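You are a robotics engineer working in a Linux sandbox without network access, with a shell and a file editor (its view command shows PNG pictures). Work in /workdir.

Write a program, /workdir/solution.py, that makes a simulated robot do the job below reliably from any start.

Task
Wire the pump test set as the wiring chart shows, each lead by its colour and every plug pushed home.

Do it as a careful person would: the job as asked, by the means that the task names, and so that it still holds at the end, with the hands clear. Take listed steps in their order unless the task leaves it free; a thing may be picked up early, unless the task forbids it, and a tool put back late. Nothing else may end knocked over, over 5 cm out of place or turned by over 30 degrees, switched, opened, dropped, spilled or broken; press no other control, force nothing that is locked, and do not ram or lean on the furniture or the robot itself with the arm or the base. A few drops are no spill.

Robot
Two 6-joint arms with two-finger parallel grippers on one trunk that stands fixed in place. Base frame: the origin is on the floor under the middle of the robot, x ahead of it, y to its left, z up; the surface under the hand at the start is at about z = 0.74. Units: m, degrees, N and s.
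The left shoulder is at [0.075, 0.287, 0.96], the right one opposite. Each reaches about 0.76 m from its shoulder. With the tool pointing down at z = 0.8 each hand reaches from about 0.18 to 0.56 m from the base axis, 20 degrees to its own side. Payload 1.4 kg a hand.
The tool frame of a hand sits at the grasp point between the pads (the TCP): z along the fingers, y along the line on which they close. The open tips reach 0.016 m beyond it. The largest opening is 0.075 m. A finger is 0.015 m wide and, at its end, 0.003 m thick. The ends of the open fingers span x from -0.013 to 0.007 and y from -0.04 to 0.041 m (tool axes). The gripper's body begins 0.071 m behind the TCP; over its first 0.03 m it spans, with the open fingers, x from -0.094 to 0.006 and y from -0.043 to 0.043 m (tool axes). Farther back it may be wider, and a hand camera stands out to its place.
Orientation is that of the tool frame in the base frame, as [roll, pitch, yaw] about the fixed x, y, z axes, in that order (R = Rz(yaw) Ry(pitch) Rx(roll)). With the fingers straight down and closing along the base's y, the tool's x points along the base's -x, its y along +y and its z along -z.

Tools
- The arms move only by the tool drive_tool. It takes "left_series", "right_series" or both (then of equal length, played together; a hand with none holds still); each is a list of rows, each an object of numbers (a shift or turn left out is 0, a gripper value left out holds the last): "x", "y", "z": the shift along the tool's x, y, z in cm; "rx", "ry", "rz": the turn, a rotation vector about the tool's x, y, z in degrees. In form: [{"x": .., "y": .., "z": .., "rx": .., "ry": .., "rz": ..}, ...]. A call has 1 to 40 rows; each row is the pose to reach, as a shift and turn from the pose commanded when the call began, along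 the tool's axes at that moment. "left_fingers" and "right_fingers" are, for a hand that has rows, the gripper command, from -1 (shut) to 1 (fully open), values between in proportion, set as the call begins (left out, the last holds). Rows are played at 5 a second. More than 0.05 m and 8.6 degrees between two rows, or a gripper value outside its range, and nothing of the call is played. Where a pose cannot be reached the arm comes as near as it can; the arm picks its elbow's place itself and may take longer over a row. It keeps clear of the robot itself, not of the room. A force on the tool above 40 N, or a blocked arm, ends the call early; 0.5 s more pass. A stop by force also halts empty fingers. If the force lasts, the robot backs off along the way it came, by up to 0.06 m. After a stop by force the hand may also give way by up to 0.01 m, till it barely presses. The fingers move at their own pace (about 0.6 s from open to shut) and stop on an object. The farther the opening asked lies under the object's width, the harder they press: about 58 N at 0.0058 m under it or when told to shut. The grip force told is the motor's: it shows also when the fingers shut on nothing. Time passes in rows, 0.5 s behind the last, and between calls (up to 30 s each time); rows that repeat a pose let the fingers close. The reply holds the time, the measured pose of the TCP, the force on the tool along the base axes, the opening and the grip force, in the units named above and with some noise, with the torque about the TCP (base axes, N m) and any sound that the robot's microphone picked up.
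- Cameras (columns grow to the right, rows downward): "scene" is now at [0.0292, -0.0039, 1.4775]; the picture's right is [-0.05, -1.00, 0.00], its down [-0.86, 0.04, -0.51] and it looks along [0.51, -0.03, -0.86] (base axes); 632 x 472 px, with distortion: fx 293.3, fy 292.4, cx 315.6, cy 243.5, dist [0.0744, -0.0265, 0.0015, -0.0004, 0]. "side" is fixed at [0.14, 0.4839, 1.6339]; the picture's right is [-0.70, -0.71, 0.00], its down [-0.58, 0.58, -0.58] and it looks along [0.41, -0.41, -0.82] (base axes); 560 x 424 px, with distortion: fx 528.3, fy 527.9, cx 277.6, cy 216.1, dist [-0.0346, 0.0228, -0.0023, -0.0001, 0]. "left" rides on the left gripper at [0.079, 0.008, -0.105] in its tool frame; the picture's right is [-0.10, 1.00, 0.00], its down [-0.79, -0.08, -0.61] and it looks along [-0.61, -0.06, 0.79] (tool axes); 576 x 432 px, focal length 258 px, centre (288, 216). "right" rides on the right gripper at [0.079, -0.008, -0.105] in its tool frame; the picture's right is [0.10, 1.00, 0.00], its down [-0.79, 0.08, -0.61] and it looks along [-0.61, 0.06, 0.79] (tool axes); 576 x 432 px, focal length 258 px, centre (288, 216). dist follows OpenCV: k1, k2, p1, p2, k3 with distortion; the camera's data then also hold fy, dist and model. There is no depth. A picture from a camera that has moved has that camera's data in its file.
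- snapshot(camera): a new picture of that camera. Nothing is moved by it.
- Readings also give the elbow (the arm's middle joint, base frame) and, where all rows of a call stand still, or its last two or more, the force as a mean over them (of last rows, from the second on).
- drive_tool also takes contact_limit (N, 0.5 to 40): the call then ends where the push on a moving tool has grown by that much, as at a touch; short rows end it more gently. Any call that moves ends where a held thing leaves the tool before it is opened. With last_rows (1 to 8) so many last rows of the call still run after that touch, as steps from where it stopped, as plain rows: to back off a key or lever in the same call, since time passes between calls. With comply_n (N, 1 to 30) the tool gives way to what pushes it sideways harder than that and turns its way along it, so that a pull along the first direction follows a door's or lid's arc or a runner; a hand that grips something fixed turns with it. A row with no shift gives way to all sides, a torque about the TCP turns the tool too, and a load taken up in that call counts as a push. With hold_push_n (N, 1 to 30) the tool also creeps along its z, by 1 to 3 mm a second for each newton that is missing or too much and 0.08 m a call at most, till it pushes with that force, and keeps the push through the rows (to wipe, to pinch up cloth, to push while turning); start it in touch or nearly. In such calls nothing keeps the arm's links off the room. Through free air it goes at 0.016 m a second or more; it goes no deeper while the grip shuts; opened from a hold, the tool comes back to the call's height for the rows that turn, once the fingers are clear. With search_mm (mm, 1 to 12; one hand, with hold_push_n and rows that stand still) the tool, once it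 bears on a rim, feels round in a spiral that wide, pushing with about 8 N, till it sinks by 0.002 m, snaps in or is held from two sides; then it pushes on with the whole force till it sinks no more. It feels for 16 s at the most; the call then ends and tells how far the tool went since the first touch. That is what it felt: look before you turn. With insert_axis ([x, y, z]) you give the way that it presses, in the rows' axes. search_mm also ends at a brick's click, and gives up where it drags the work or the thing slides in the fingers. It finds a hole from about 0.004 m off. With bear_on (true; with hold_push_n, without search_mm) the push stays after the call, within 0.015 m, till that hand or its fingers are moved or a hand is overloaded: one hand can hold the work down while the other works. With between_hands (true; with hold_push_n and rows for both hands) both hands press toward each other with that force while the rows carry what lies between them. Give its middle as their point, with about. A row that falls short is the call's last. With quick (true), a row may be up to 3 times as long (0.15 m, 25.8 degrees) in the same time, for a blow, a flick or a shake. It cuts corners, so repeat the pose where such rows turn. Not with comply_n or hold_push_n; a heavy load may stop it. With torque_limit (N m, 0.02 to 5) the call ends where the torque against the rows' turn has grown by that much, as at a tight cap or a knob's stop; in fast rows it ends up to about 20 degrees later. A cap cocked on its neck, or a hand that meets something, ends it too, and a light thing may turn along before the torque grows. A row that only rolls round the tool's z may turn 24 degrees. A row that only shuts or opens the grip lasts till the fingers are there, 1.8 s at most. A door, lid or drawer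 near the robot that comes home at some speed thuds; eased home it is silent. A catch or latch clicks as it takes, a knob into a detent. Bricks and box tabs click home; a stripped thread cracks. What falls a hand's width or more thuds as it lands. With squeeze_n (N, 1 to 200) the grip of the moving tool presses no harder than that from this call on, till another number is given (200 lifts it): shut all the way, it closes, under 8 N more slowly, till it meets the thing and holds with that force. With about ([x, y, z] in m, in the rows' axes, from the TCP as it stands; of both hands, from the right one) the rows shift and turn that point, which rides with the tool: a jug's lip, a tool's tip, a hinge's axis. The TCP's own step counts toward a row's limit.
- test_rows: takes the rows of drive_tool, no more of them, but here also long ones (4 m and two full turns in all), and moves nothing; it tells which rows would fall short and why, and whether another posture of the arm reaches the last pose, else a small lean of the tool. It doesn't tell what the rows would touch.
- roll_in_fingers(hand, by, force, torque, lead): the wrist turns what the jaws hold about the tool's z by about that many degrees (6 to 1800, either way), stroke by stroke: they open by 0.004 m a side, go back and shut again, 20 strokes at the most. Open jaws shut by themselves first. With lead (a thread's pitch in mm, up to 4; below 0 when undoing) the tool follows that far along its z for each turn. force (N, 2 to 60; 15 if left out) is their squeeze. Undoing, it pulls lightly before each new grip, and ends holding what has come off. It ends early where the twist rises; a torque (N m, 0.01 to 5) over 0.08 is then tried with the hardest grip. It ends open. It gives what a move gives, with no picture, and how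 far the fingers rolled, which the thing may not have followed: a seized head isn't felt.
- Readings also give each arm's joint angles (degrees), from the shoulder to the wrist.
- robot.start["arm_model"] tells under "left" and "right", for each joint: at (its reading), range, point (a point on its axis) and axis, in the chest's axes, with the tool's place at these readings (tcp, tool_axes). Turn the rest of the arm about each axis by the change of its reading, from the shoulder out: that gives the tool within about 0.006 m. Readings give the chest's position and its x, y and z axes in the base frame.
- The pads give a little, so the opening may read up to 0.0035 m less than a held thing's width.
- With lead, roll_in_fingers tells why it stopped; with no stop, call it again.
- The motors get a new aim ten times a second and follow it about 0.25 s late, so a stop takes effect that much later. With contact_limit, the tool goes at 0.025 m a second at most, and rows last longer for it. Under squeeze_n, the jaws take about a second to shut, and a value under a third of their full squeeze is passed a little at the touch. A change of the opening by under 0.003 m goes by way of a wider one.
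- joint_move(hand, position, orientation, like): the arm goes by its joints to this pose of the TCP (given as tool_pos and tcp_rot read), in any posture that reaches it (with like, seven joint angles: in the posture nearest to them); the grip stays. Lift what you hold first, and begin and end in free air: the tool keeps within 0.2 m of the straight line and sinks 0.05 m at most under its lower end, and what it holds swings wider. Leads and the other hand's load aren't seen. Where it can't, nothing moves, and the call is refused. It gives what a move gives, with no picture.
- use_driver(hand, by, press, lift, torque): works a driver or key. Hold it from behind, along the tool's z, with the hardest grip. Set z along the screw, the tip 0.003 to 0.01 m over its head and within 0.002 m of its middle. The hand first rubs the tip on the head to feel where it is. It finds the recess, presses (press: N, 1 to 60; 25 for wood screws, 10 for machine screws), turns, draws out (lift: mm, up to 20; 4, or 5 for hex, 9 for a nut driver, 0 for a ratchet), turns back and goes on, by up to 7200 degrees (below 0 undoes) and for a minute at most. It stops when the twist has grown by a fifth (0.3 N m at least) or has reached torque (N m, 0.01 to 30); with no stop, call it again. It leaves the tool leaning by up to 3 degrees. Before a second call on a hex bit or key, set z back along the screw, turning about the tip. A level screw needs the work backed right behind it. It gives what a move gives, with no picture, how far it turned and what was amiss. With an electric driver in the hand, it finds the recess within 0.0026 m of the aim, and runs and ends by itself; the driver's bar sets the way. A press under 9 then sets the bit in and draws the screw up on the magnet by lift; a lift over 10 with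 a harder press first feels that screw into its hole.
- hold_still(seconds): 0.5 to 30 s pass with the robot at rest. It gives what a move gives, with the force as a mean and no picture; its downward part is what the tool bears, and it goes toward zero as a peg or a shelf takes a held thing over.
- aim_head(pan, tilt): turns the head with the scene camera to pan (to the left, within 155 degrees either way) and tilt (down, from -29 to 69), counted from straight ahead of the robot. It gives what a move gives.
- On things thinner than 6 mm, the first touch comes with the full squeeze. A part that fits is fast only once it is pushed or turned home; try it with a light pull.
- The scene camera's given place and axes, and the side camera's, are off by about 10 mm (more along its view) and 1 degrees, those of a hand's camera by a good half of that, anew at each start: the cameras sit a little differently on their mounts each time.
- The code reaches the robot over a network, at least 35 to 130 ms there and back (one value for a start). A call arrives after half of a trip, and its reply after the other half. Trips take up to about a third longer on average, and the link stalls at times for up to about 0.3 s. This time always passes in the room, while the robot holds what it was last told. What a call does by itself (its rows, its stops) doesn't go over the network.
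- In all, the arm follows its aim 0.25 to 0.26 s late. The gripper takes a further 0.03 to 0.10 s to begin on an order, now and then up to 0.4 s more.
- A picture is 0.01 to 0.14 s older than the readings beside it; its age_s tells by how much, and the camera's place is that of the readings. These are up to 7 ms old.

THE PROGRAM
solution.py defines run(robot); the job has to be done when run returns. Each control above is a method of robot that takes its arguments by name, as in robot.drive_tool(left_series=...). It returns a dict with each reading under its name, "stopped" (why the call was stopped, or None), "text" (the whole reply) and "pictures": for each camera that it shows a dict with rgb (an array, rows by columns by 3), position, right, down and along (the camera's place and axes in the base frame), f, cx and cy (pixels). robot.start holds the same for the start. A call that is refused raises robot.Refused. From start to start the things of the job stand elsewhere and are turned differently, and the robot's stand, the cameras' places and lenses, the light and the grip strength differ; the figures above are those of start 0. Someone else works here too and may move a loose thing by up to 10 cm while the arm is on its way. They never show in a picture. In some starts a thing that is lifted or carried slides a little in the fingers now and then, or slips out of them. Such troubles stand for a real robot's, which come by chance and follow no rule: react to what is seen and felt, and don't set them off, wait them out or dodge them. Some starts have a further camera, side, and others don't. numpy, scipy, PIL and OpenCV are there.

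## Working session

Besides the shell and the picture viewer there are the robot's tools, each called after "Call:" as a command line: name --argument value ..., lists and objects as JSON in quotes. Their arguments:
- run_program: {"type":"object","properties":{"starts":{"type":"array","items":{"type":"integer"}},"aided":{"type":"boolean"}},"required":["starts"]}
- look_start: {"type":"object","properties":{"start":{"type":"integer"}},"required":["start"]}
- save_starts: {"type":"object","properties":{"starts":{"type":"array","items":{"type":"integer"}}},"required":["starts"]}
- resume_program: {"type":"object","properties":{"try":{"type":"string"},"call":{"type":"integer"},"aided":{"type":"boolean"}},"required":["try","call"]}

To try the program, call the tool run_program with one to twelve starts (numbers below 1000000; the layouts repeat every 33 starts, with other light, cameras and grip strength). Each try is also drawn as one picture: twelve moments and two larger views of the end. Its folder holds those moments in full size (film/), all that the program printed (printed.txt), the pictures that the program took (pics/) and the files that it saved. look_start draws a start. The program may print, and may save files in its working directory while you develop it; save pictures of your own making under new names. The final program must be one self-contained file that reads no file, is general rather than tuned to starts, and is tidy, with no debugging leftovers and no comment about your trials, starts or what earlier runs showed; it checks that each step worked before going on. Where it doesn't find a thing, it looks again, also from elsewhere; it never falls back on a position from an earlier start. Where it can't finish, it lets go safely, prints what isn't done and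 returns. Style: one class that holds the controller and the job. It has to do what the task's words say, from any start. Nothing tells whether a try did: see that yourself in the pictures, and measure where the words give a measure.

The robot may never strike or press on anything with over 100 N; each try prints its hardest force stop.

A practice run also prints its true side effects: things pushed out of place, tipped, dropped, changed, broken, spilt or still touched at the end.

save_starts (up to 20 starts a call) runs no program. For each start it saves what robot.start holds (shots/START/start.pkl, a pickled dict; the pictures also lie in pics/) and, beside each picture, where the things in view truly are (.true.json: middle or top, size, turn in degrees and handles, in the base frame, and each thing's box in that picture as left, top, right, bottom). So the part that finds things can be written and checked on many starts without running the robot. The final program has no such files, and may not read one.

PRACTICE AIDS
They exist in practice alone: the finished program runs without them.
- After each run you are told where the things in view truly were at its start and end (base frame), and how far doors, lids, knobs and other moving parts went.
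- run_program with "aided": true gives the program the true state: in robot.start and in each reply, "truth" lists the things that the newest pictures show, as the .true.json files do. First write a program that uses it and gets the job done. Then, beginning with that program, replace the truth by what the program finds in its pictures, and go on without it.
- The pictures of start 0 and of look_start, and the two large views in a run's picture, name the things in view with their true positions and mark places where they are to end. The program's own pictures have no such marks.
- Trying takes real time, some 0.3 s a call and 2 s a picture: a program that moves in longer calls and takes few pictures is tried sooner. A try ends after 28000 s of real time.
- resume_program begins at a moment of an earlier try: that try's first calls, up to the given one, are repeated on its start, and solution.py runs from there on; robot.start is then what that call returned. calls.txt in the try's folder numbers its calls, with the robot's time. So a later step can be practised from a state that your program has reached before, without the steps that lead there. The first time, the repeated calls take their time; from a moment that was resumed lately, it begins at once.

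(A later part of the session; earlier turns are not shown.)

```bash
cd /workdir; python3 - <<'E'
import pickle, cv2, numpy as np, json
for i in range(33):
    s=pickle.load(open(f'shots/{i}/start.pkl','rb'))
    th={}
    for c in ['scene','left','right','side']:
        try: T=json.load(open(f'shots/{i}/pics/000_{c}.true.json'))['things']
        except Exception as e: continue
        for t in T: th[(t['name'],tuple(t['centre']))]=t
    print(i, 'side' in s['pictures'], ' | '.join(f"{k[0].split()[0][:3]} {k[1][0]:.2f},{k[1][1]:.2f},{k[1][2]:.3f} {t['yaw']:.0f}" for k,t in sorted(th.items()) if 'plug' in k[0]), set(k[0] for k in th if 'plug' not in k[0] and 'lead' not in k[0]))
def sheet(cam, ids, name, sc=1,n=3):
    ims=[]
    for i in ids:
        s=pickle.load(open(f'shots/{i}/start.pkl','rb'))
        im=cv2.resize(s['pictures'][cam]['rgb'][...,::-1],None,fx=sc,fy=sc,interpolation=cv2.INTER_CUBIC)
        cv2.putText(im,str(i),(5,25),0,1,(0,255,0),2)
        ims.append(im)
    rows=[np.hstack(ims[k:k+n]) for k in range(0,len(ims),n)]
    cv2.imwrite(name,np.vstack(rows))
sheet('side',range(9,21),'v/side.png')
sheet('side',range(21,33),'v/side2.png')
E
```

```text
0 True bla 0.39,-0.16,0.746 -3 | bla 0.42,0.29,0.746 -3 | blu 0.29,-0.25,0.746 0 | blu 0.30,0.21,0.746 0 | bro 0.44,-0.34,0.746 -4 | bro 0.47,0.11,0.746 -4 | red 0.34,-0.19,0.746 -1 | red 0.36,0.27,0.746 -1 | yel 0.37,-0.30,0.746 -1 | yel 0.38,0.15,0.746 -1 set()
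1 True bla 0.44,0.26,0.746 3 | bla 0.46,-0.20,0.746 3 | blu 0.32,-0.33,0.746 0 | blu 0.32,0.12,0.746 0 | bro 0.46,0.17,0.746 3 | bro 0.48,-0.29,0.746 3 | red 0.35,0.21,0.746 0 | red 0.35,-0.24,0.746 0 | yel 0.36,-0.35,0.746 -3 | yel 0.38,0.10,0.746 -3 set()
2 True bla 0.42,-0.18,0.746 10 | bla 0.43,0.27,0.746 -6 | blu 0.26,0.06,0.746 1 | blu 0.27,-0.39,0.746 1 | bro 0.40,-0.30,0.746 13 | bro 0.41,0.15,0.746 -9 | red 0.28,-0.14,0.746 -6 | red 0.33,0.31,0.746 -6 | yel 0.32,-0.34,0.746 -2 | yel 0.33,0.12,0.746 -2 set()
3 True bla 0.34,-0.21,0.746 -18 | bla 0.38,0.24,0.746 -4 | blu 0.24,-0.36,0.746 -3 | blu 0.27,0.10,0.746 -3 | bro 0.39,0.13,0.747 0 | bro 0.40,-0.33,0.746 1 | red 0.29,0.19,0.746 32 | red 0.43,-0.23,0.746 -13 | yel 0.36,-0.32,0.746 -3 | yel 0.45,0.12,0.746 170 set()
4 True bla 0.43,0.27,0.746 -175 | bla 0.48,-0.18,0.746 2 | blu 0.31,-0.27,0.746 -1 | blu 0.31,0.19,0.746 -1 | bro 0.46,-0.26,0.746 1 | bro 0.47,0.20,0.746 -4 | red 0.33,-0.14,0.746 -2 | red 0.35,0.32,0.746 -2 | yel 0.38,0.19,0.746 1 | yel 0.39,-0.26,0.746 1 set()
5 True bla 0.43,0.28,0.746 5 | bla 0.48,-0.17,0.746 6 | blu 0.30,0.18,0.746 4 | blu 0.33,-0.27,0.746 4 | bro 0.42,0.17,0.746 8 | bro 0.44,-0.28,0.746 -1 | red 0.32,0.31,0.746 1 | red 0.33,-0.15,0.746 -1 | yel 0.38,0.16,0.746 2 | yel 0.40,-0.30,0.746 2 set()
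6 True bla 0.35,0.27,0.746 1 | bla 0.37,-0.18,0.746 4 | blu 0.33,-0.35,0.746 -20 | blu 0.44,0.09,0.746 -7 | bro 0.39,-0.29,0.746 -4 | bro 0.42,0.16,0.746 -178 | red 0.40,0.32,0.747 4 | red 0.42,-0.14,0.746 -177 | yel 0.31,0.19,0.746 1 | yel 0.32,-0.27,0.746 1 {'wiring chart'}
7 True bla 0.37,0.24,0.746 6 | bla 0.41,-0.21,0.746 11 | blu 0.30,-0.28,0.746 -163 | blu 0.34,0.14,0.746 -36 | bro 0.46,-0.19,0.746 -2 | bro 0.47,0.27,0.746 -2 | red 0.31,0.23,0.746 3 | red 0.33,-0.23,0.746 2 | yel 0.38,0.08,0.746 15 | yel 0.42,-0.37,0.746 6 set()
8 True bla 0.35,-0.17,0.746 -4 | bla 0.38,0.28,0.746 -4 | blu 0.24,-0.21,0.746 0 | blu 0.24,0.25,0.746 0 | bro 0.41,-0.27,0.746 -2 | bro 0.43,0.19,0.746 -2 | red 0.29,-0.13,0.746 -1 | red 0.30,0.32,0.746 -1 | yel 0.31,-0.26,0.746 -3 | yel 0.34,0.19,0.746 -3 set()
9 True bla 0.34,0.22,0.746 0 | bla 0.42,-0.22,0.746 19 | blu 0.24,0.07,0.746 1 | blu 0.25,-0.39,0.746 1 | bro 0.38,0.14,0.746 13 | bro 0.39,-0.30,0.746 16 | red 0.25,0.22,0.746 5 | red 0.29,-0.24,0.746 5 | yel 0.30,-0.35,0.746 -2 | yel 0.32,0.11,0.746 -2 set()
10 True bla 0.39,0.33,0.746 11 | bla 0.47,-0.12,0.746 10 | blu 0.30,0.14,0.747 27 | blu 0.32,-0.30,0.746 1 | bro 0.44,-0.23,0.746 0 | bro 0.44,0.23,0.746 0 | red 0.29,0.34,0.746 5 | red 0.36,-0.11,0.747 2 | yel 0.37,-0.30,0.746 0 | yel 0.38,0.16,0.746 0 set()
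11 True bla 0.36,0.34,0.746 7 | bla 0.39,-0.12,0.746 5 | blu 0.24,0.18,0.746 2 | blu 0.26,-0.28,0.746 2 | bro 0.38,0.26,0.746 5 | bro 0.43,-0.20,0.746 4 | red 0.24,0.33,0.746 5 | red 0.29,-0.13,0.746 5 | yel 0.34,0.17,0.746 2 | yel 0.35,-0.29,0.746 2 set()
12 True bla 0.37,-0.18,0.746 -1 | bla 0.37,0.27,0.746 -1 | blu 0.25,0.15,0.746 4 | blu 0.28,-0.31,0.746 4 | bro 0.38,-0.30,0.746 -6 | bro 0.43,0.15,0.746 -6 | red 0.29,0.39,0.746 1 | red 0.32,-0.07,0.747 7 | yel 0.29,-0.23,0.746 -3 | yel 0.31,0.23,0.746 -3 set()
13 True bla 0.40,-0.11,0.746 -10 | bla 0.48,0.34,0.746 -11 | blu 0.29,-0.31,0.746 -3 | blu 0.32,0.15,0.746 -1 | bro 0.46,-0.24,0.746 -2 | bro 0.47,0.21,0.746 -3 | red 0.32,0.23,0.746 7 | red 0.34,-0.22,0.746 2 | yel 0.38,0.19,0.746 3 | yel 0.41,-0.27,0.746 3 {'torn diaphragm'}
14 True bla 0.44,0.29,0.746 3 | bla 0.47,-0.16,0.746 3 | blu 0.31,-0.33,0.746 2 | blu 0.31,0.12,0.746 0 | bro 0.42,-0.29,0.746 -2 | bro 0.43,0.17,0.746 -2 | red 0.32,0.27,0.746 -180 | red 0.35,-0.19,0.746 8 | yel 0.37,-0.28,0.746 0 | yel 0.37,0.18,0.746 0 set()
15 True bla 0.38,0.32,0.746 3 | bla 0.40,-0.13,0.746 3 | blu 0.29,0.08,0.746 3 | blu 0.32,-0.37,0.746 3 | bro 0.47,-0.18,0.746 0 | bro 0.47,0.27,0.746 0 | red 0.31,0.33,0.746 4 | red 0.34,-0.13,0.746 4 | yel 0.36,0.24,0.746 0 | yel 0.37,-0.22,0.746 0 set()
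16 True bla 0.40,-0.12,0.746 -8 | bla 0.46,0.33,0.746 -7 | blu 0.30,0.13,0.746 4 | blu 0.33,-0.32,0.746 4 | bro 0.44,-0.27,0.746 -5 | bro 0.44,0.19,0.747 1 | red 0.32,0.30,0.746 2 | red 0.33,-0.15,0.746 2 | yel 0.38,-0.30,0.746 -14 | yel 0.49,0.14,0.746 -14 set()
17 True bla 0.35,0.20,0.746 1 | bla 0.35,-0.26,0.746 1 | blu 0.27,0.09,0.746 2 | blu 0.28,-0.37,0.746 2 | bro 0.40,0.09,0.746 2 | bro 0.41,-0.37,0.746 2 | red 0.29,-0.15,0.746 -3 | red 0.31,0.30,0.746 -3 | yel 0.33,0.12,0.746 1 | yel 0.34,-0.34,0.746 1 set()
18 True bla 0.35,-0.12,0.746 -11 | bla 0.44,0.33,0.746 -11 | blu 0.24,0.10,0.747 26 | blu 0.29,-0.34,0.746 3 | bro 0.43,-0.21,0.746 -1 | bro 0.43,0.25,0.746 -1 | red 0.26,0.23,0.746 5 | red 0.33,-0.21,0.747 23 | yel 0.34,-0.28,0.746 -13 | yel 0.45,0.17,0.747 -13 set()
19 True bla 0.45,0.34,0.746 4 | bla 0.48,-0.12,0.747 6 | blu 0.29,-0.24,0.746 -2 | blu 0.31,0.22,0.746 -2 | bro 0.45,0.17,0.747 11 | bro 0.48,-0.29,0.746 3 | red 0.34,-0.20,0.746 -3 | red 0.36,0.25,0.746 -3 | yel 0.34,-0.36,0.746 -6 | yel 0.38,0.09,0.746 -6 set()
20 True bla 0.42,0.28,0.746 177 | bla 0.49,-0.17,0.747 17 | blu 0.30,0.17,0.746 1 | blu 0.30,-0.29,0.746 1 | bro 0.43,-0.23,0.746 -4 | bro 0.46,0.23,0.746 -4 | red 0.31,0.30,0.746 3 | red 0.34,-0.15,0.746 3 | yel 0.38,0.21,0.746 1 | yel 0.38,-0.24,0.746 1 {'torn diaphragm'}
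21 True bla 0.42,0.26,0.746 -3 | bla 0.43,-0.19,0.746 3 | blu 0.31,0.18,0.747 -2 | blu 0.32,-0.28,0.746 1 | bro 0.44,0.14,0.746 3 | bro 0.47,-0.32,0.746 3 | red 0.32,0.30,0.746 1 | red 0.32,-0.15,0.747 0 | yel 0.38,0.18,0.746 3 | yel 0.41,-0.27,0.746 5 {'torn diaphragm'}
22 True bla 0.39,0.34,0.746 6 | bla 0.43,-0.11,0.746 6 | blu 0.25,-0.22,0.746 -1 | blu 0.26,0.24,0.746 -1 | bro 0.39,0.20,0.746 2 | bro 0.40,-0.26,0.746 2 | red 0.27,0.34,0.746 1 | red 0.28,-0.12,0.746 1 | yel 0.32,0.14,0.746 5 | yel 0.36,-0.31,0.746 5 {'wiring chart'}
23 True bla 0.40,-0.21,0.746 -5 | bla 0.44,0.24,0.746 -5 | blu 0.30,0.04,0.746 1 | blu 0.31,-0.42,0.746 1 | bro 0.45,-0.42,0.746 -1 | bro 0.46,0.04,0.746 -1 | red 0.30,0.23,0.746 3 | red 0.33,-0.23,0.746 3 | yel 0.35,-0.33,0.746 -1 | yel 0.36,0.12,0.746 -1 set()
24 True bla 0.38,0.19,0.746 11 | bla 0.47,-0.26,0.746 11 | blu 0.30,0.10,0.746 2 | blu 0.32,-0.35,0.746 2 | bro 0.44,0.09,0.746 1 | bro 0.45,-0.36,0.746 1 | red 0.32,0.21,0.746 1 | red 0.33,-0.24,0.746 1 | yel 0.36,-0.38,0.746 -1 | yel 0.37,0.07,0.746 -1 {'torn diaphragm'}
25 True bla 0.35,-0.18,0.746 -2 | bla 0.37,0.28,0.746 -2 | blu 0.24,-0.29,0.746 0 | blu 0.24,0.16,0.746 0 | bro 0.40,-0.18,0.746 -6 | bro 0.43,0.28,0.746 -3 | red 0.29,-0.10,0.746 -7 | red 0.34,0.35,0.746 -7 | yel 0.39,0.10,0.747 11 | yel 0.40,-0.35,0.746 -3 set()
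26 True bla 0.41,-0.37,0.746 -1 | bla 0.42,0.08,0.747 3 | blu 0.30,0.21,0.746 0 | blu 0.31,-0.24,0.746 0 | bro 0.46,0.07,0.746 0 | bro 0.46,-0.38,0.746 0 | red 0.32,0.13,0.746 1 | red 0.33,-0.32,0.746 1 | yel 0.37,-0.28,0.746 -11 | yel 0.46,0.16,0.746 -11 set()
27 True bla 0.46,0.36,0.746 2 | bla 0.47,-0.10,0.746 2 | blu 0.32,0.09,0.746 1 | blu 0.32,-0.37,0.746 1 | bro 0.37,0.21,0.746 10 | bro 0.45,-0.24,0.746 10 | red 0.33,-0.13,0.746 -176 | red 0.35,0.33,0.746 -4 | yel 0.30,0.24,0.746 9 | yel 0.37,-0.21,0.746 6 set()
28 True bla 0.45,0.21,0.746 -1 | bla 0.46,-0.25,0.746 -1 | blu 0.31,-0.46,0.746 -2 | blu 0.32,-0.00,0.746 -2 | bro 0.48,-0.36,0.746 2 | bro 0.50,0.09,0.746 -14 | red 0.34,-0.30,0.746 -1 | red 0.35,0.15,0.746 -1 | yel 0.38,0.07,0.746 4 | yel 0.41,-0.39,0.746 4 set()
29 True bla 0.36,-0.21,0.746 -5 | bla 0.40,0.24,0.746 -5 | blu 0.26,0.25,0.746 0 | blu 0.26,-0.20,0.746 0 | bro 0.42,0.13,0.746 1 | bro 0.42,-0.32,0.746 1 | red 0.29,-0.23,0.746 0 | red 0.29,0.23,0.746 0 | yel 0.33,0.13,0.746 4 | yel 0.36,-0.32,0.746 4 set()
30 True bla 0.41,-0.24,0.746 0 | bla 0.41,0.22,0.746 0 | blu 0.31,0.10,0.746 5 | blu 0.33,-0.35,0.746 2 | bro 0.46,-0.20,0.746 0 | bro 0.46,0.26,0.746 0 | red 0.33,-0.18,0.747 -6 | red 0.33,0.27,0.746 6 | yel 0.38,0.13,0.746 3 | yel 0.40,-0.32,0.746 3 set()
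31 True bla 0.46,0.19,0.746 -3 | bla 0.47,-0.26,0.746 2 | blu 0.30,-0.03,0.747 19 | blu 0.42,-0.47,0.746 15 | bro 0.40,-0.33,0.746 -9 | bro 0.48,0.11,0.747 -21 | red 0.35,-0.21,0.747 0 | red 0.40,0.25,0.746 -7 | yel 0.31,0.12,0.746 5 | yel 0.35,-0.33,0.746 6 {'torn diaphragm'}
32 True bla 0.39,-0.11,0.746 -10 | bla 0.47,0.34,0.746 -10 | blu 0.29,-0.30,0.746 -1 | blu 0.29,0.16,0.746 -1 | bro 0.43,-0.33,0.746 -3 | bro 0.45,0.13,0.746 -3 | red 0.32,0.29,0.746 1 | red 0.33,-0.17,0.746 1 | yel 0.36,-0.28,0.746 -3 | yel 0.39,0.17,0.746 -3 set()
```

View /workdir/v/side.png

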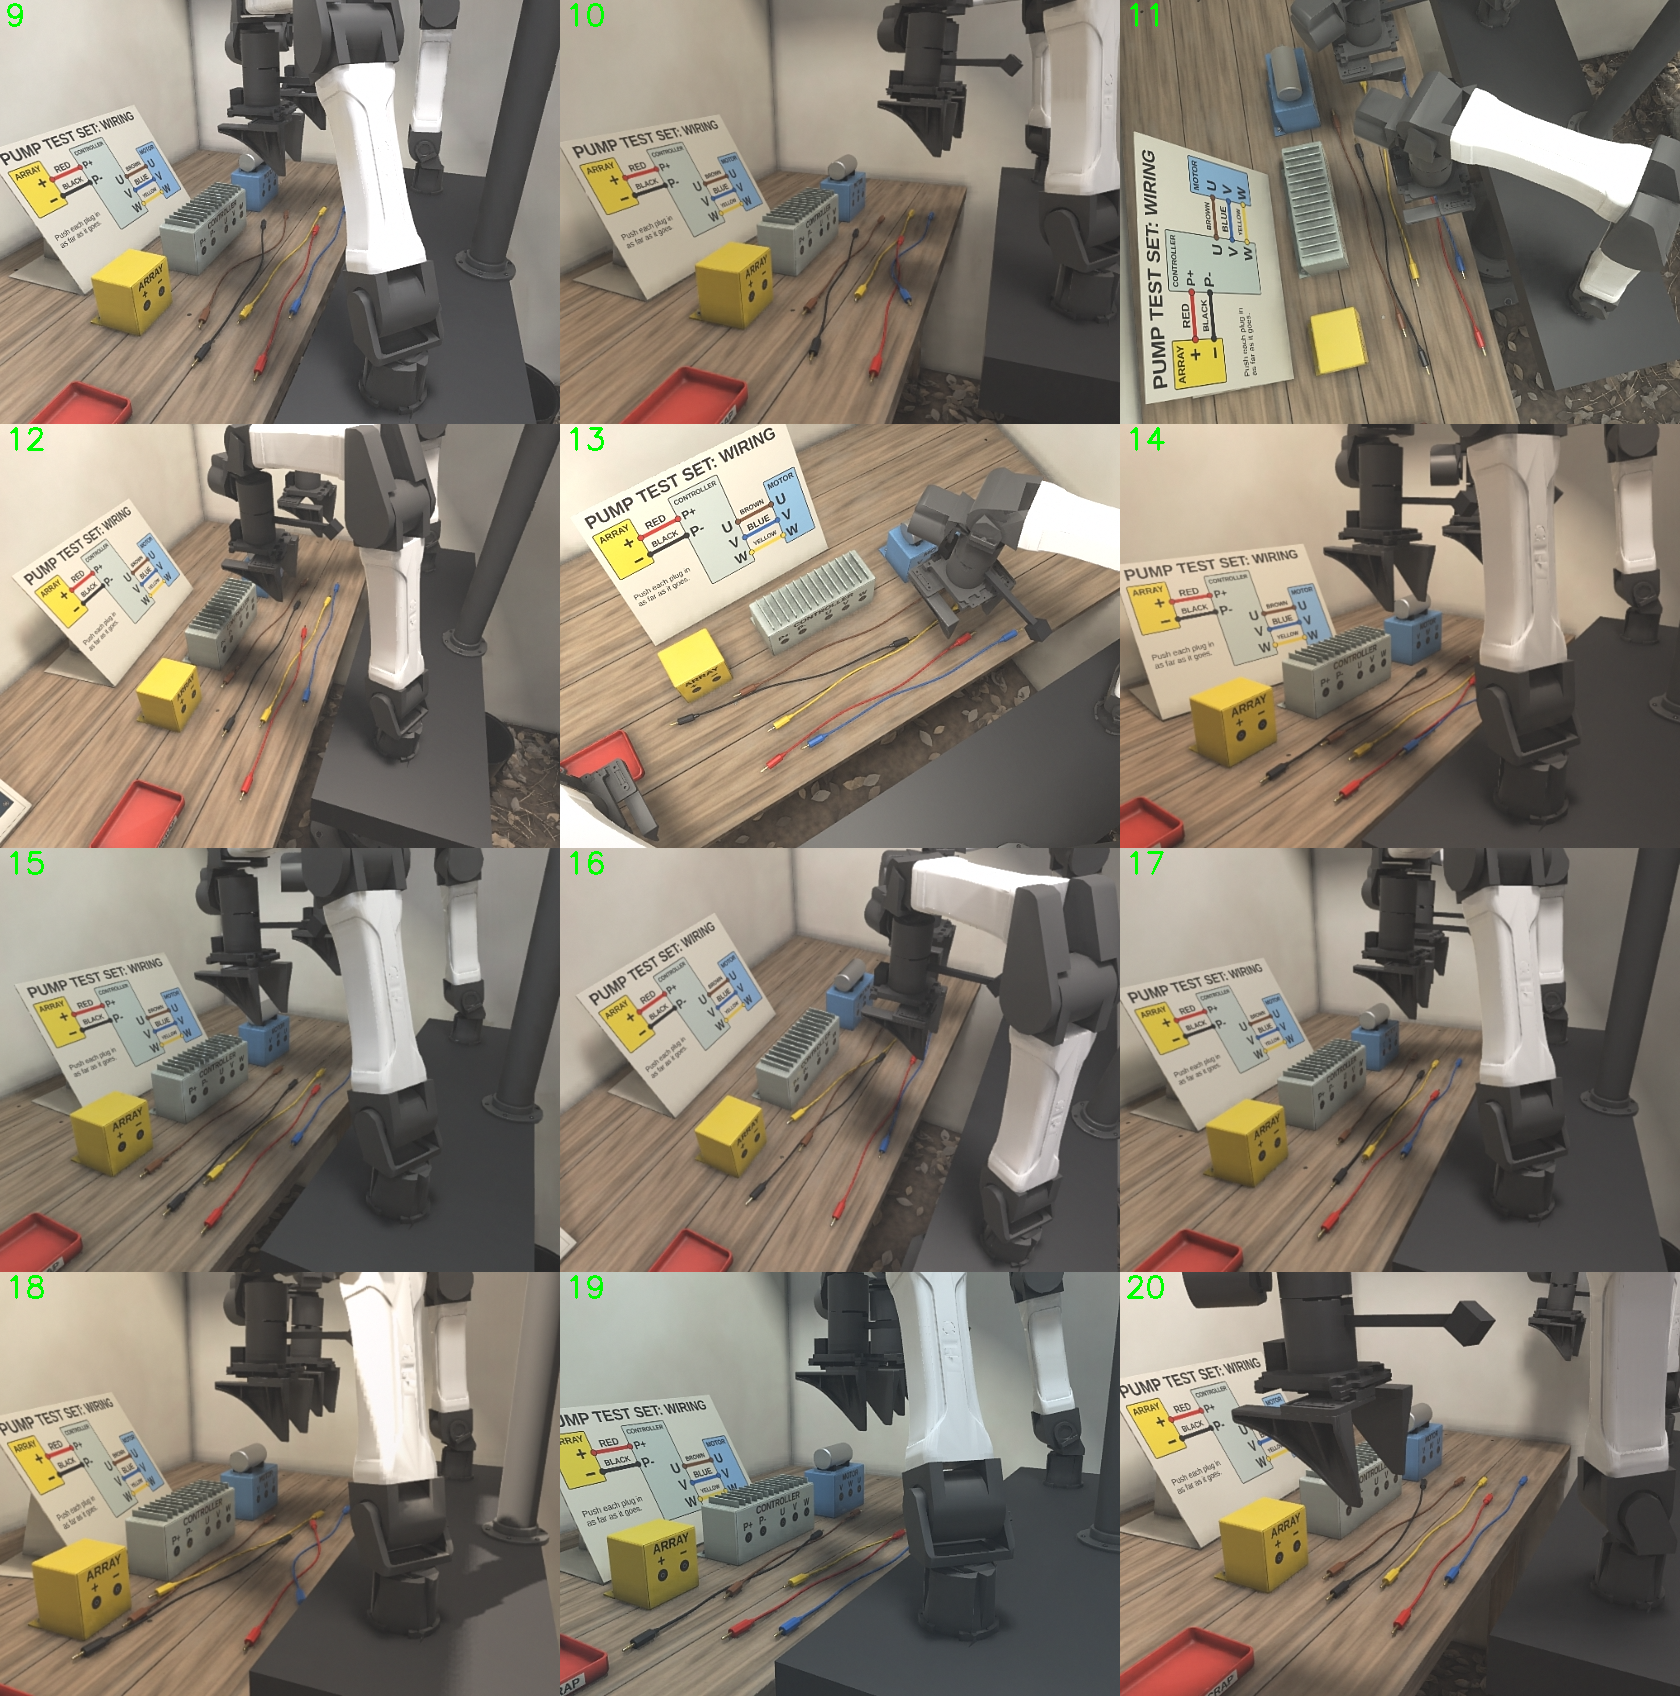

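View /workdir/v/side2.png

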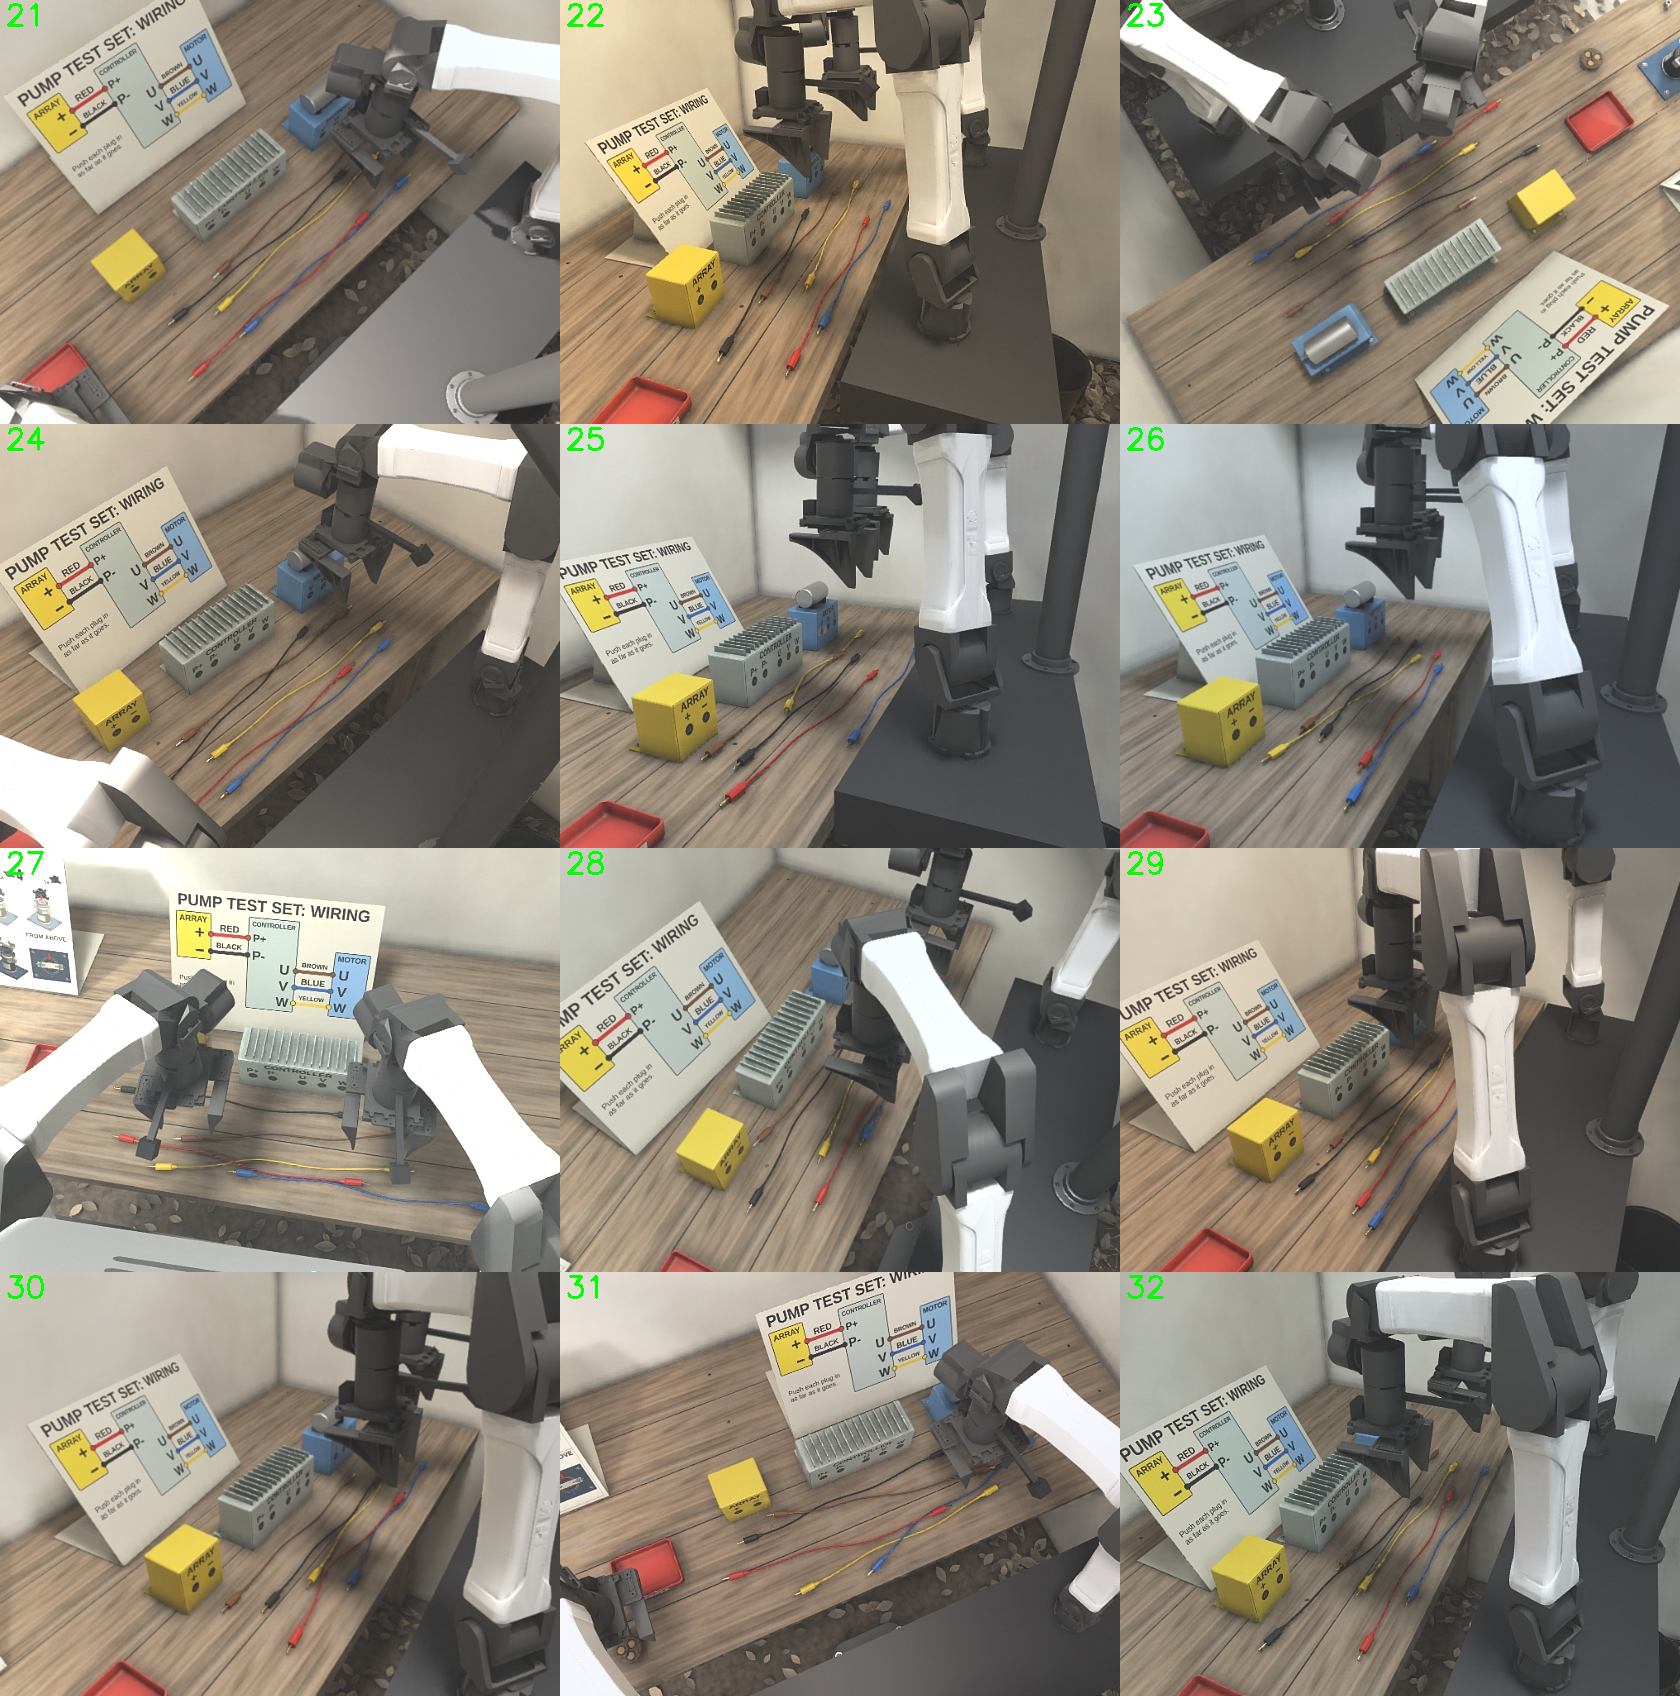

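```bash
cd /workdir; mkdir -p dev; cat > dev/kin.py <<'E'
import numpy as np, pickle
from scipy.spatial.transform import Rotation as Rot
def rotv(v): return Rot.from_rotvec(v).as_matrix()
class Arm:
    def __init__(s, m, chest=(0,0,0.96)):
        keep=[i for i,a in enumerate(m['axis']) if np.linalg.norm(a)>0.5]
        s.at=np.radians(np.array(m['at'])[keep]); s.rng=np.radians(np.array(m['range'])[keep])
        s.pt=np.array(m['point'])[keep]+chest; s.ax=np.array(m['axis'])[keep]; s.ax/=np.linalg.norm(s.ax,axis=1)[:,None]
        s.tcp=np.array(m['tcp'])+chest; s.R=Rot.from_matrix(np.array(m['tool_axes']).T).as_matrix()
    def fk(s,q):
        R=np.eye(3); t=np.zeros(3); P=[];A=[]
        for i in range(6):
            P.append(R@s.pt[i]+t); A.append(R@s.ax[i])
            Ri=rotv(s.ax[i]*(q[i]-s.at[i])); t=t+R@(s.pt[i]-Ri@s.pt[i]); R=R@Ri
        return R@s.tcp+t, R@s.R, np.array(P), np.array(A)
    def ik(s,p,R,q=None,n=40):
        q=s.at.copy() if q is None else q.copy()
        for _ in range(n):
            pp,RR,P,A=s.fk(q)
            e=np.r_[p-pp,0.2*Rot.from_matrix(R@RR.T).as_rotvec()]
            if np.linalg.norm(e)<1e-4: break
            J=np.vstack([np.cross(A,pp-P).T,0.2*A.T])
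            d=np.linalg.solve(J.T@J+1e-4*np.eye(6),J.T@e)
            d*=min(1,0.4/np.abs(d).max())
            q=q+d
        return q,np.linalg.norm(e),np.degrees(np.min(np.minimum(q-s.rng[:,0],s.rng[:,1]-q)))
R0=np.diag([-1.,1,-1])
def pose(yaw,tilt): return Rot.from_euler('z',yaw,degrees=True).as_matrix()@Rot.from_euler('y',-tilt,degrees=True).as_matrix()@R0
E
python3 - <<'E'
import sys; sys.path.insert(0,'/workdir/dev')
from kin import *
s=pickle.load(open('/workdir/shots/0/start.pkl','rb'))
A={h:Arm(s['arm_model'][h]) for h in ('left','right')}
print(pose(0,25))
for yaw,tilt,z in ((90,25,0.75),(90,10,.75),(0,25,0.775),(0,10,.775)):
  for h in A:
    print(h,yaw,tilt)
    ys=np.arange(0.45,-0.46,-0.05)
    print('      ',' '.join(f'{y:5.2f}' for y in ys))
    for x in np.arange(0.6,0.19,-0.05):
        row=[]
        for y in ys:
            q,e,m=A[h].ik(np.array([x,y,z]),pose(yaw,tilt))
            row.append(f'{m:5.0f}' if e<1e-3 else '    .')
        print(f'{x:6.2f}',' '.join(row))
E
```

```text
[[-0.90630779  0.          0.42261826]
 [ 0.          1.          0.        ]
 [-0.42261826  0.         -0.90630779]]
left 90 25
        0.45  0.40  0.35  0.30  0.25  0.20  0.15  0.10  0.05  0.00 -0.05 -0.10 -0.15 -0.20 -0.25 -0.30 -0.35 -0.40 -0.45
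  0.60     .     .     .     .     .     .     .     .     .     .     .     .     .     .     .     .     .     .     .
  0.55    37    36    31    24    18    12     3     .     .     .     .     .     .     .     .     .     .     .     .
  0.50    45    38    31    24    17    10     4    -2     .     .     .     .     .     .     .     .     .     .     .
  0.45    47    39    31    23    15     8     1    -5   -10   -15     .     .     .     .     .     .     .     .     .
  0.40    49    41    32    22    13     5    -2    -9   -14   -19   -23     .     .     .     .     .     .     .     .
  0.35    48    43    32    21    11     2    -6   -13   -19   -23   -27     .     .     .     .     .     .     .     .
  0.30    35    32    32    20     8    -3   -12   -19   -24   -29   -32   -35     .     .     .     .     .     .     .
  0.25    24    20    20    18     3    -9   -18   -25   -30   -34   -38   -40     .     .     .     .     .     .     .
  0.20    14     9     8    11    -4   -18   -27   -33   -38   -41   -44   -46   -47     .     .     .     .     .     .
right 90 25
        0.45  0.40  0.35  0.30  0.25  0.20  0.15  0.10  0.05  0.00 -0.05 -0.10 -0.15 -0.20 -0.25 -0.30 -0.35 -0.40 -0.45
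  0.60     .     .     .     .     .     .     .     .     .     .     .     .     .     .     .     .     .     .     .
  0.55     .     .     .     .     .     .     .     .     .     .    32    36    37    36    31    24    18    12     3
  0.50     .     .     .     .     .     .     .     .    36    44    48    49    45    38    31    24    17    10     4
  0.45     .     .     .     .     .     .     .    43    51    56    58    54    47    39    31    23    15     8     1
  0.40     .     .     .     .     .     .    44    55    61    65    63    57    49    41    32    22    13     5    -2
  0.35     .     .     .     .     .    35    56    63    69    68    59    52    48    43    32    21    11     2    -6
  0.30     .     .     .     .     .    52    63    70    68    57    48    41    35    32    32    20     8    -3   -12
  0.25     .     .     .     .    36    58    68    72    59    48    38    30    24    20    20    18     3    -9   -18
  0.20     .     .     .     .    50    62    71    66    53    41    30    21    14     9     8    11    -4   -18   -27
left 90 10
        0.45  0.40  0.35  0.30  0.25  0.20  0.15  0.10  0.05  0.00 -0.05 -0.10 -0.15 -0.20 -0.25 -0.30 -0.35 -0.40 -0.45
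  0.60     .     .     .     .     .     .     .     .     .     .     .     .     .     .     .     .     .     .     .
  0.55    28    31    33    30    24    18    12     7     .     .     .     .     .     .     .     .     .     .     .
  0.50    42    43    36    30    23    17    11     5    -1    -5     .     .     .     .     .     .     .     .     .
  0.45    51    45    38    30    23    15     9     2    -4    -9   -13     .     .     .     .     .     .     .     .
  0.40    54    47    39    30    22    14     6    -1    -7   -12   -17   -21     .     .     .     .     .     .     .
  0.35    55    49    41    31    21    11     3    -5   -12   -17   -22   -25   -29     .     .     .     .     .     .
  0.30    43    37    34    31    19     8    -2   -10   -17   -22   -27   -30   -34     .     .     .     .     .     .
  0.25    33    26    22    20    17     3    -8   -17   -24   -29   -33   -36   -39   -41     .     .     .     .     .
  0.20    24    16    11     9    11    -4   -17   -25   -32   -36   -40   -42   -44   -46     .     .     .     .     .
right 90 10
        0.45  0.40  0.35  0.30  0.25  0.20  0.15  0.10  0.05  0.00 -0.05 -0.10 -0.15 -0.20 -0.25 -0.30 -0.35 -0.40 -0.45
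  0.60     .     .     .     .     .     .     .     .     .     .     .     .     .     .     .     .     .     .     .
  0.55     .     .     .     .     .     .     .     .     .     .     .    20    28    32    33    30    24    18    12
  0.50     .     .     .     .     .     .     .     .     .    19    32    38    42    43    36    30    23    17    11
  0.45     .     .     .     .     .     .     .     .    26    38    44    48    51    45    38    30    23    15     9
  0.40     .     .     .     .     .     .     .    27    40    47    52    56    54    47    39    30    22    14     6
  0.35     .     .     .     .     .     .    12    39    48    54    59    62    55    49    41    31    21    11     3
  0.30     .     .     .     .     .     .    34    46    54    60    60    51    43    37    34    32    19     8    -2
  0.25     .     .     .     .     .    12    42    52    59    63    51    41    33    26    22    20    17     3    -8
  0.20     .     .     .     .     .    31    46    55    63    56    44    34    24    16    11     9    11    -4   -16
left 0 25
        0.45  0.40  0.35  0.30  0.25  0.20  0.15  0.10  0.05  0.00 -0.05 -0.10 -0.15 -0.20 -0.25 -0.30 -0.35 -0.40 -0.45
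  0.60    51    55    57    58    57    55    51    40     .     .     .     .     .     .     .     .     .     .     .
  0.55    62    65    67    68    67    65    62    57    50    36     .     .     .     .     .     .     .     .     .
  0.50    70    73    71    70    71    73    70    65    60    52    41     .     .     .     .     .     .     .     .
  0.45    65    60    57    56    57    60    65    72    66    59    51    38     .     .     .     .     .     .     .
  0.40    52    47    44    43    44    47    52    60    69    64    56    46    29     .     .     .     .     .     .
  0.35    41    35    32    30    32    35    41    49    58    67    60    51    38     .     .     .     .     .     .
  0.30    31    25    20    19    20    25    31    40    50    61    61    53    42    23     .     .     .     .     .
  0.25    23    15    10     8    10    15    23    32    43    55    55    52    43    29     .     .     .     .     .
  0.20    16     7     1    -2     1     7    16    27    38    50    47    45    43    30     .     .     .     .     .
right 0 25
        0.45  0.40  0.35  0.30  0.25  0.20  0.15  0.10  0.05  0.00 -0.05 -0.10 -0.15 -0.20 -0.25 -0.30 -0.35 -0.40 -0.45
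  0.60     .     .     .     .     .     .     .     .     .     .     .    40    51    55    57    58    57    55    51
  0.55     .     .     .     .     .     .     .     .     .    36    50    57    62    65    67    68    67    65    62
  0.50     .     .     .     .     .     .     .     .    41    52    60    65    70    73    71    70    71    73    70
  0.45     .     .     .     .     .     .     .    38    51    59    66    72    65    60    57    56    57    60    65
  0.40     .     .     .     .     .     .    29    46    56    64    69    60    52    47    44    43    44    47    52
  0.35     .     .     .     .     .     .    38    51    60    67    58    49    41    35    32    30    32    35    41
  0.30     .     .     .     .     .    23    42    53    61    61    50    40    31    25    20    19    20    25    31
  0.25     .     .     .     .     .    29    43    52    55    55    43    32    23    15    10     8    10    15    23
  0.20     .     .     .     .     .    30    43    45    47    50    38    27    16     7     1    -2     1     7    16
left 0 10
        0.45  0.40  0.35  0.30  0.25  0.20  0.15  0.10  0.05  0.00 -0.05 -0.10 -0.15 -0.20 -0.25 -0.30 -0.35 -0.40 -0.45
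  0.60     .     .     .     .     .     .     .     .     .     .     .     .     .     .     .     .     .     .     .
  0.55    30    35    37    38    37    35    30    20     .     .     .     .     .     .     .     .     .     .     .
  0.50    44    47    49    49    49    47    44    39    32    12     .     .     .     .     .     .     .     .     .
  0.45    52    55    57    57    57    55    52    48    43    36    23     .     .     .     .     .     .     .     .
  0.40    59    62    61    60    61    62    59    55    50    44    36    21     .     .     .     .     .     .     .
  0.35    56    51    47    46    47    51    56    61    56    50    43    33     .     .     .     .     .     .     .
  0.30    44    39    35    34    35    39    44    52    60    54    48    39    27     .     .     .     .     .     .
  0.25    34    28    24    22    24    28    34    43    52    57    51    43    33     .     .     .     .     .     .
  0.20    26    18    13    11    13    18    26    35    45    56    52    46    36    21     .     .     .     .     .
right 0 10
        0.45  0.40  0.35  0.30  0.25  0.20  0.15  0.10  0.05  0.00 -0.05 -0.10 -0.15 -0.20 -0.25 -0.30 -0.35 -0.40 -0.45
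  0.60     .     .     .     .     .     .     .     .     .     .     .     .     .     .     .     .     .     .     .
  0.55     .     .     .     .     .     .     .     .     .     .     .    20    30    35    37    38    37    35    30
  0.50     .     .     .     .     .     .     .     .     .    12    32    39    44    47    49    49    49    47    44
  0.45     .     .     .     .     .     .     .     .    23    36    43    48    52    55    57    57    57    55    52
  0.40     .     .     .     .     .     .     .    21    36    44    50    55    59    62    61    60    61    62    59
  0.35     .     .     .     .     .     .     .    33    43    50    56    61    56    51    47    46    47    51    56
  0.30     .     .     .     .     .     .    27    39    48    54    60    52    44    39    35    34    35    39    44
  0.25     .     .     .     .     .     .    33    43    51    57    52    43    34    28    24    22    24    28    34
  0.20     .     .     .     .     .    21    36    46    52    56    45    35    26    18    13    12    13    18    26
```

```bash
cd /workdir; cat > dev/base.py <<'E'
import numpy as np, cv2, pickle, time
from scipy.spatial.transform import Rotation as Rot
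R0=np.diag([-1.,1,-1])
def pose(yaw,tilt): return Rot.from_euler('z',yaw,degrees=True).as_matrix()@Rot.from_euler('y',-tilt,degrees=True).as_matrix()@R0
class B:
    def __init__(s,robot):
        s.r=robot; s.last=robot.start; s.n=0; s.log=[]
    def P(s,h): return np.array(s.last[h+'_tool_pos'])
    def R(s,h): return Rot.from_euler('xyz',s.last[h+'_tcp_rot'],degrees=True).as_matrix()
    def rows(s,h,p,R,n=None,step=0.03,ang=7):
        p0,Ra=s.P(h),s.R(h)
        d=Ra.T@(np.array(p)-p0); rv=Rot.from_matrix(Ra.T@R).as_rotvec(degrees=True)
        m=n or max(1,int(np.ceil(max(np.linalg.norm(d)/step,np.linalg.norm(rv)/ang))))
        return [dict(zip(('x','y','z','rx','ry','rz'),map(float,np.r_[d*100,rv]*(k+1)/m))) for k in range(m)]
    def go(s,h,p,R,step=0.03,**kw):
        s.last=s.r.drive_tool(**{h+'_series':s.rows(h,p,R,step=step)},**kw)
        print('go',h,np.round(p,4),'->',s.P(h),s.last[h+'_tcp_rot'],s.last[h+'_force'],s.last[h+'_finger_gap'],s.last['stopped'],list(s.last.get('pictures',{})),s.last['time_s'])
        return s.last
    def snap(s,c,tag=''):
        r=s.r.snapshot(camera=c); s.n+=1
        p=r['pictures'][c]
        pickle.dump(dict(pic=p,read={k:v for k,v in s.last.items() if k!='pictures'},snap={k:v for k,v in r.items() if k!='pictures'}),open(f'{s.n:03d}_{c}_{tag}.pkl','wb'))
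        return p
E
cat dev/base.py > solution.py; cat >> solution.py <<'E'
def run(robot):
    b=B(robot)
    print([a for a in dir(robot) if not a.startswith('_')])
    b.go('left',[0.25,0.45,1.0],pose(0,0))
    print(b.last['text'])
    b.go('right',[0.25,-0.48,1.0],pose(0,0))
    b.snap('scene'); 
    print(robot.snapshot(camera='side')['text'])
    b.go('left',[0.42,0.2,0.86],pose(0,25)); b.snap('left')
    b.go('left',[0.45,0.2,0.80],pose(0,25)); b.snap('left')
    b.go('left',[0.45,0.2,0.80],pose(0,25),left_fingers=-0.6); b.snap('left'); b.snap('side')
    b.go('left',[0.44,0.0,0.80],pose(0,25),left_fingers=1); b.snap('left')
    b.go('left',[0.3,0.3,0.9],pose(0,25)); b.snap('left')
    b.go('left',[0.356,0.267,0.80],pose(90,25)); b.snap('left'); b.snap('side')
    b.go('right',[0.40,-0.25,0.88],pose(0,25)); b.snap('right')
    b.go('right',[0.45,-0.25,0.80],pose(0,25)); b.snap('right')
    b.go('right',[0.45,-0.08,0.80],pose(0,25)); b.snap('right'); b.snap('side'); b.snap('scene')
    b.go('right',[0.40,-0.08,0.9],pose(0,25)); b.snap('right')
E
```

```text
(no output)
```

Call:
run_program --starts '[0]' --aided true

```text
start 0: the program ran to its end; ended at 28 s after 28 calls; force stops 0; side effects: none; picture: runs/005_start0/film.png
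truly, at the start (base frame, m): blue patch lead middle [0.295, -0.019, 0.743]; blue plug middle [0.296, 0.209, 0.746], turned 0.0 degrees; blue plug middle [0.295, -0.247, 0.746], turned 0.0 degrees; red patch lead middle [0.35, 0.039, 0.743]; red plug middle [0.356, 0.267, 0.746], turned -1.0 degrees; red plug middle [0.344, -0.189, 0.746], turned -1.0 degrees; yellow patch lead middle [0.371, -0.074, 0.743]; yellow plug middle [0.375, 0.153, 0.746], turned -1.0 degrees; yellow plug middle [0.367, -0.302, 0.746], turned -1.0 degrees; black patch lead middle [0.407, 0.067, 0.743]; black plug middle [0.42, 0.295, 0.746], turned -3.0 degrees; black plug middle [0.394, -0.16, 0.746], turned -3.0 degrees; brown patch lead middle [0.457, -0.117, 0.743]; brown plug middle [0.475, 0.11, 0.746], turned -4.0 degrees; brown plug middle [0.439, -0.344, 0.746], turned -4.0 degrees
truly, at the end (base frame, m): blue patch lead middle [0.295, -0.019, 0.743]; blue plug middle [0.296, 0.209, 0.746], turned 0.0 degrees; blue plug middle [0.295, -0.247, 0.746], turned 0.0 degrees; red patch lead middle [0.35, 0.039, 0.743]; red plug middle [0.356, 0.267, 0.746], turned -1.0 degrees; red plug middle [0.344, -0.189, 0.746], turned -1.0 degrees; yellow patch lead middle [0.371, -0.074, 0.743]; yellow plug middle [0.375, 0.153, 0.746], turned -1.0 degrees; yellow plug middle [0.367, -0.302, 0.746], turned -1.0 degrees; black patch lead middle [0.407, 0.067, 0.743]; black plug middle [0.42, 0.295, 0.746], turned -3.0 degrees; black plug middle [0.394, -0.16, 0.746], turned -3.0 degrees; brown patch lead middle [0.457, -0.117, 0.743]; brown plug middle [0.475, 0.11, 0.746], turned -4.0 degrees; brown plug middle [0.439, -0.344, 0.746], turned -4.0 degrees; scrap tray middle [0.475, 0.51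, 0.752], turned -90.0 degrees
['Refused', 'start']
go left [0.25 0.45 1.  ] -> [0.2449 0.4518 0.9974] [179.7, -0.2, 179.9] [-2.9, -3.5, -2.7] 0.075 None [] 3.2
time_s: 3.2
left_tool_pos: [0.2449, 0.4518, 0.9974]
left_tcp_rot: [179.7, -0.2, 179.9]
left_force: [-2.9, -3.5, -2.7]
left_wrist_torque: [0.05, 0.0, 0.07]
left_finger_gap: 0.075
left_finger_force: 0.0
left_joint angles: [-33.3, 0.5, 0.0, 100.2, 79.2, 90.4, -33.4]
left_elbow: [0.0791, 0.3096, 1.224]
right_tool_pos: [0.2979, -0.1498, 1.0051]
right_tcp_rot: [179.9, -0.2, -179.9]
right_force: [0.4, 0.1, -0.3]
right_wrist_torque: [0.03, 0.0, 0.02]
right_finger_gap: 0.0752
right_finger_force: 0.1
right_joint angles: [27.9, 10.7, 0.0, 87.1, 82.3, 89.8, 27.9]
right_elbow: [0.1216, -0.2683, 1.2176]
left joints allow a turn about the tool's z of: [80.0, -160.0]
chest position: [0.0001, -0.0002, 0.9602]
chest axes: [[1.0, 0.0, 0.0], [0.0, 1.0, 0.0], [0.0, 0.0, 1.0]]
head pan, tilt: [-3.0, 59.2]
go right [ 0.25 -0.48  1.  ] -> [ 0.249  -0.4819  0.9998] [-179.5, -0.4, -179.9] [1.3, -1.8, -0.1] 0.0752 None [] 6.3
taken
go left [0.42 0.2  0.86] -> [0.4242 0.1999 0.8652] [-179.2, 25.1, -179.7] [-5.3, 3.3, -1.4] 0.075 None [] 9.3
go left [0.45 0.2  0.8 ] -> [0.4496 0.2001 0.7987] [-180.0, 25.0, -179.9] [-2.1, 0.7, 1.8] 0.075 None [] 10.5
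go left [0.45 0.2  0.8 ] -> [0.4516 0.2    0.7997] [179.9, 25.1, 180.0] [-1.4, 0.6, 0.6] 0.0146 None [] 11.8
go left [0.44 0.   0.8 ] -> [ 4.417e-01 -3.000e-04  8.043e-01] [-179.8, 25.1, 179.9] [-6.7, 5.7, 0.6] 0.0748 None [] 13.9
go left [0.3 0.3 0.9] -> [0.2972 0.2941 0.8986] [179.7, 25.1, -179.9] [2.8, -1.4, 0.1] 0.0748 None [] 16.9
go left [0.356 0.267 0.8  ] -> [0.3568 0.2692 0.8004] [179.9, 25.2, -90.2] [-1.9, 1.3, 1.0] 0.0748 None [] 20.1
go right [ 0.4  -0.25  0.88] -> [ 0.4005 -0.2486  0.8847] [179.5, 25.2, 179.7] [-1.3, -2.1, 1.6] 0.0752 None [] 23.0
go right [ 0.45 -0.25  0.8 ] -> [ 0.4492 -0.2495  0.7997] [-179.9, 24.9, -179.7] [-5.4, 0.4, 1.7] 0.0752 None [] 24.4
go right [ 0.45 -0.08  0.8 ] -> [ 0.4564 -0.0795  0.7998] [179.7, 25.4, 179.9] [-4.7, -3.0, 0.1] 0.0752 None [] 26.2
go right [ 0.4  -0.08  0.9 ] -> [ 0.3966 -0.0793  0.8957] [-179.5, 24.3, -179.6] [0.9, 0.8, -1.2] 0.0752 None [] 27.8
```

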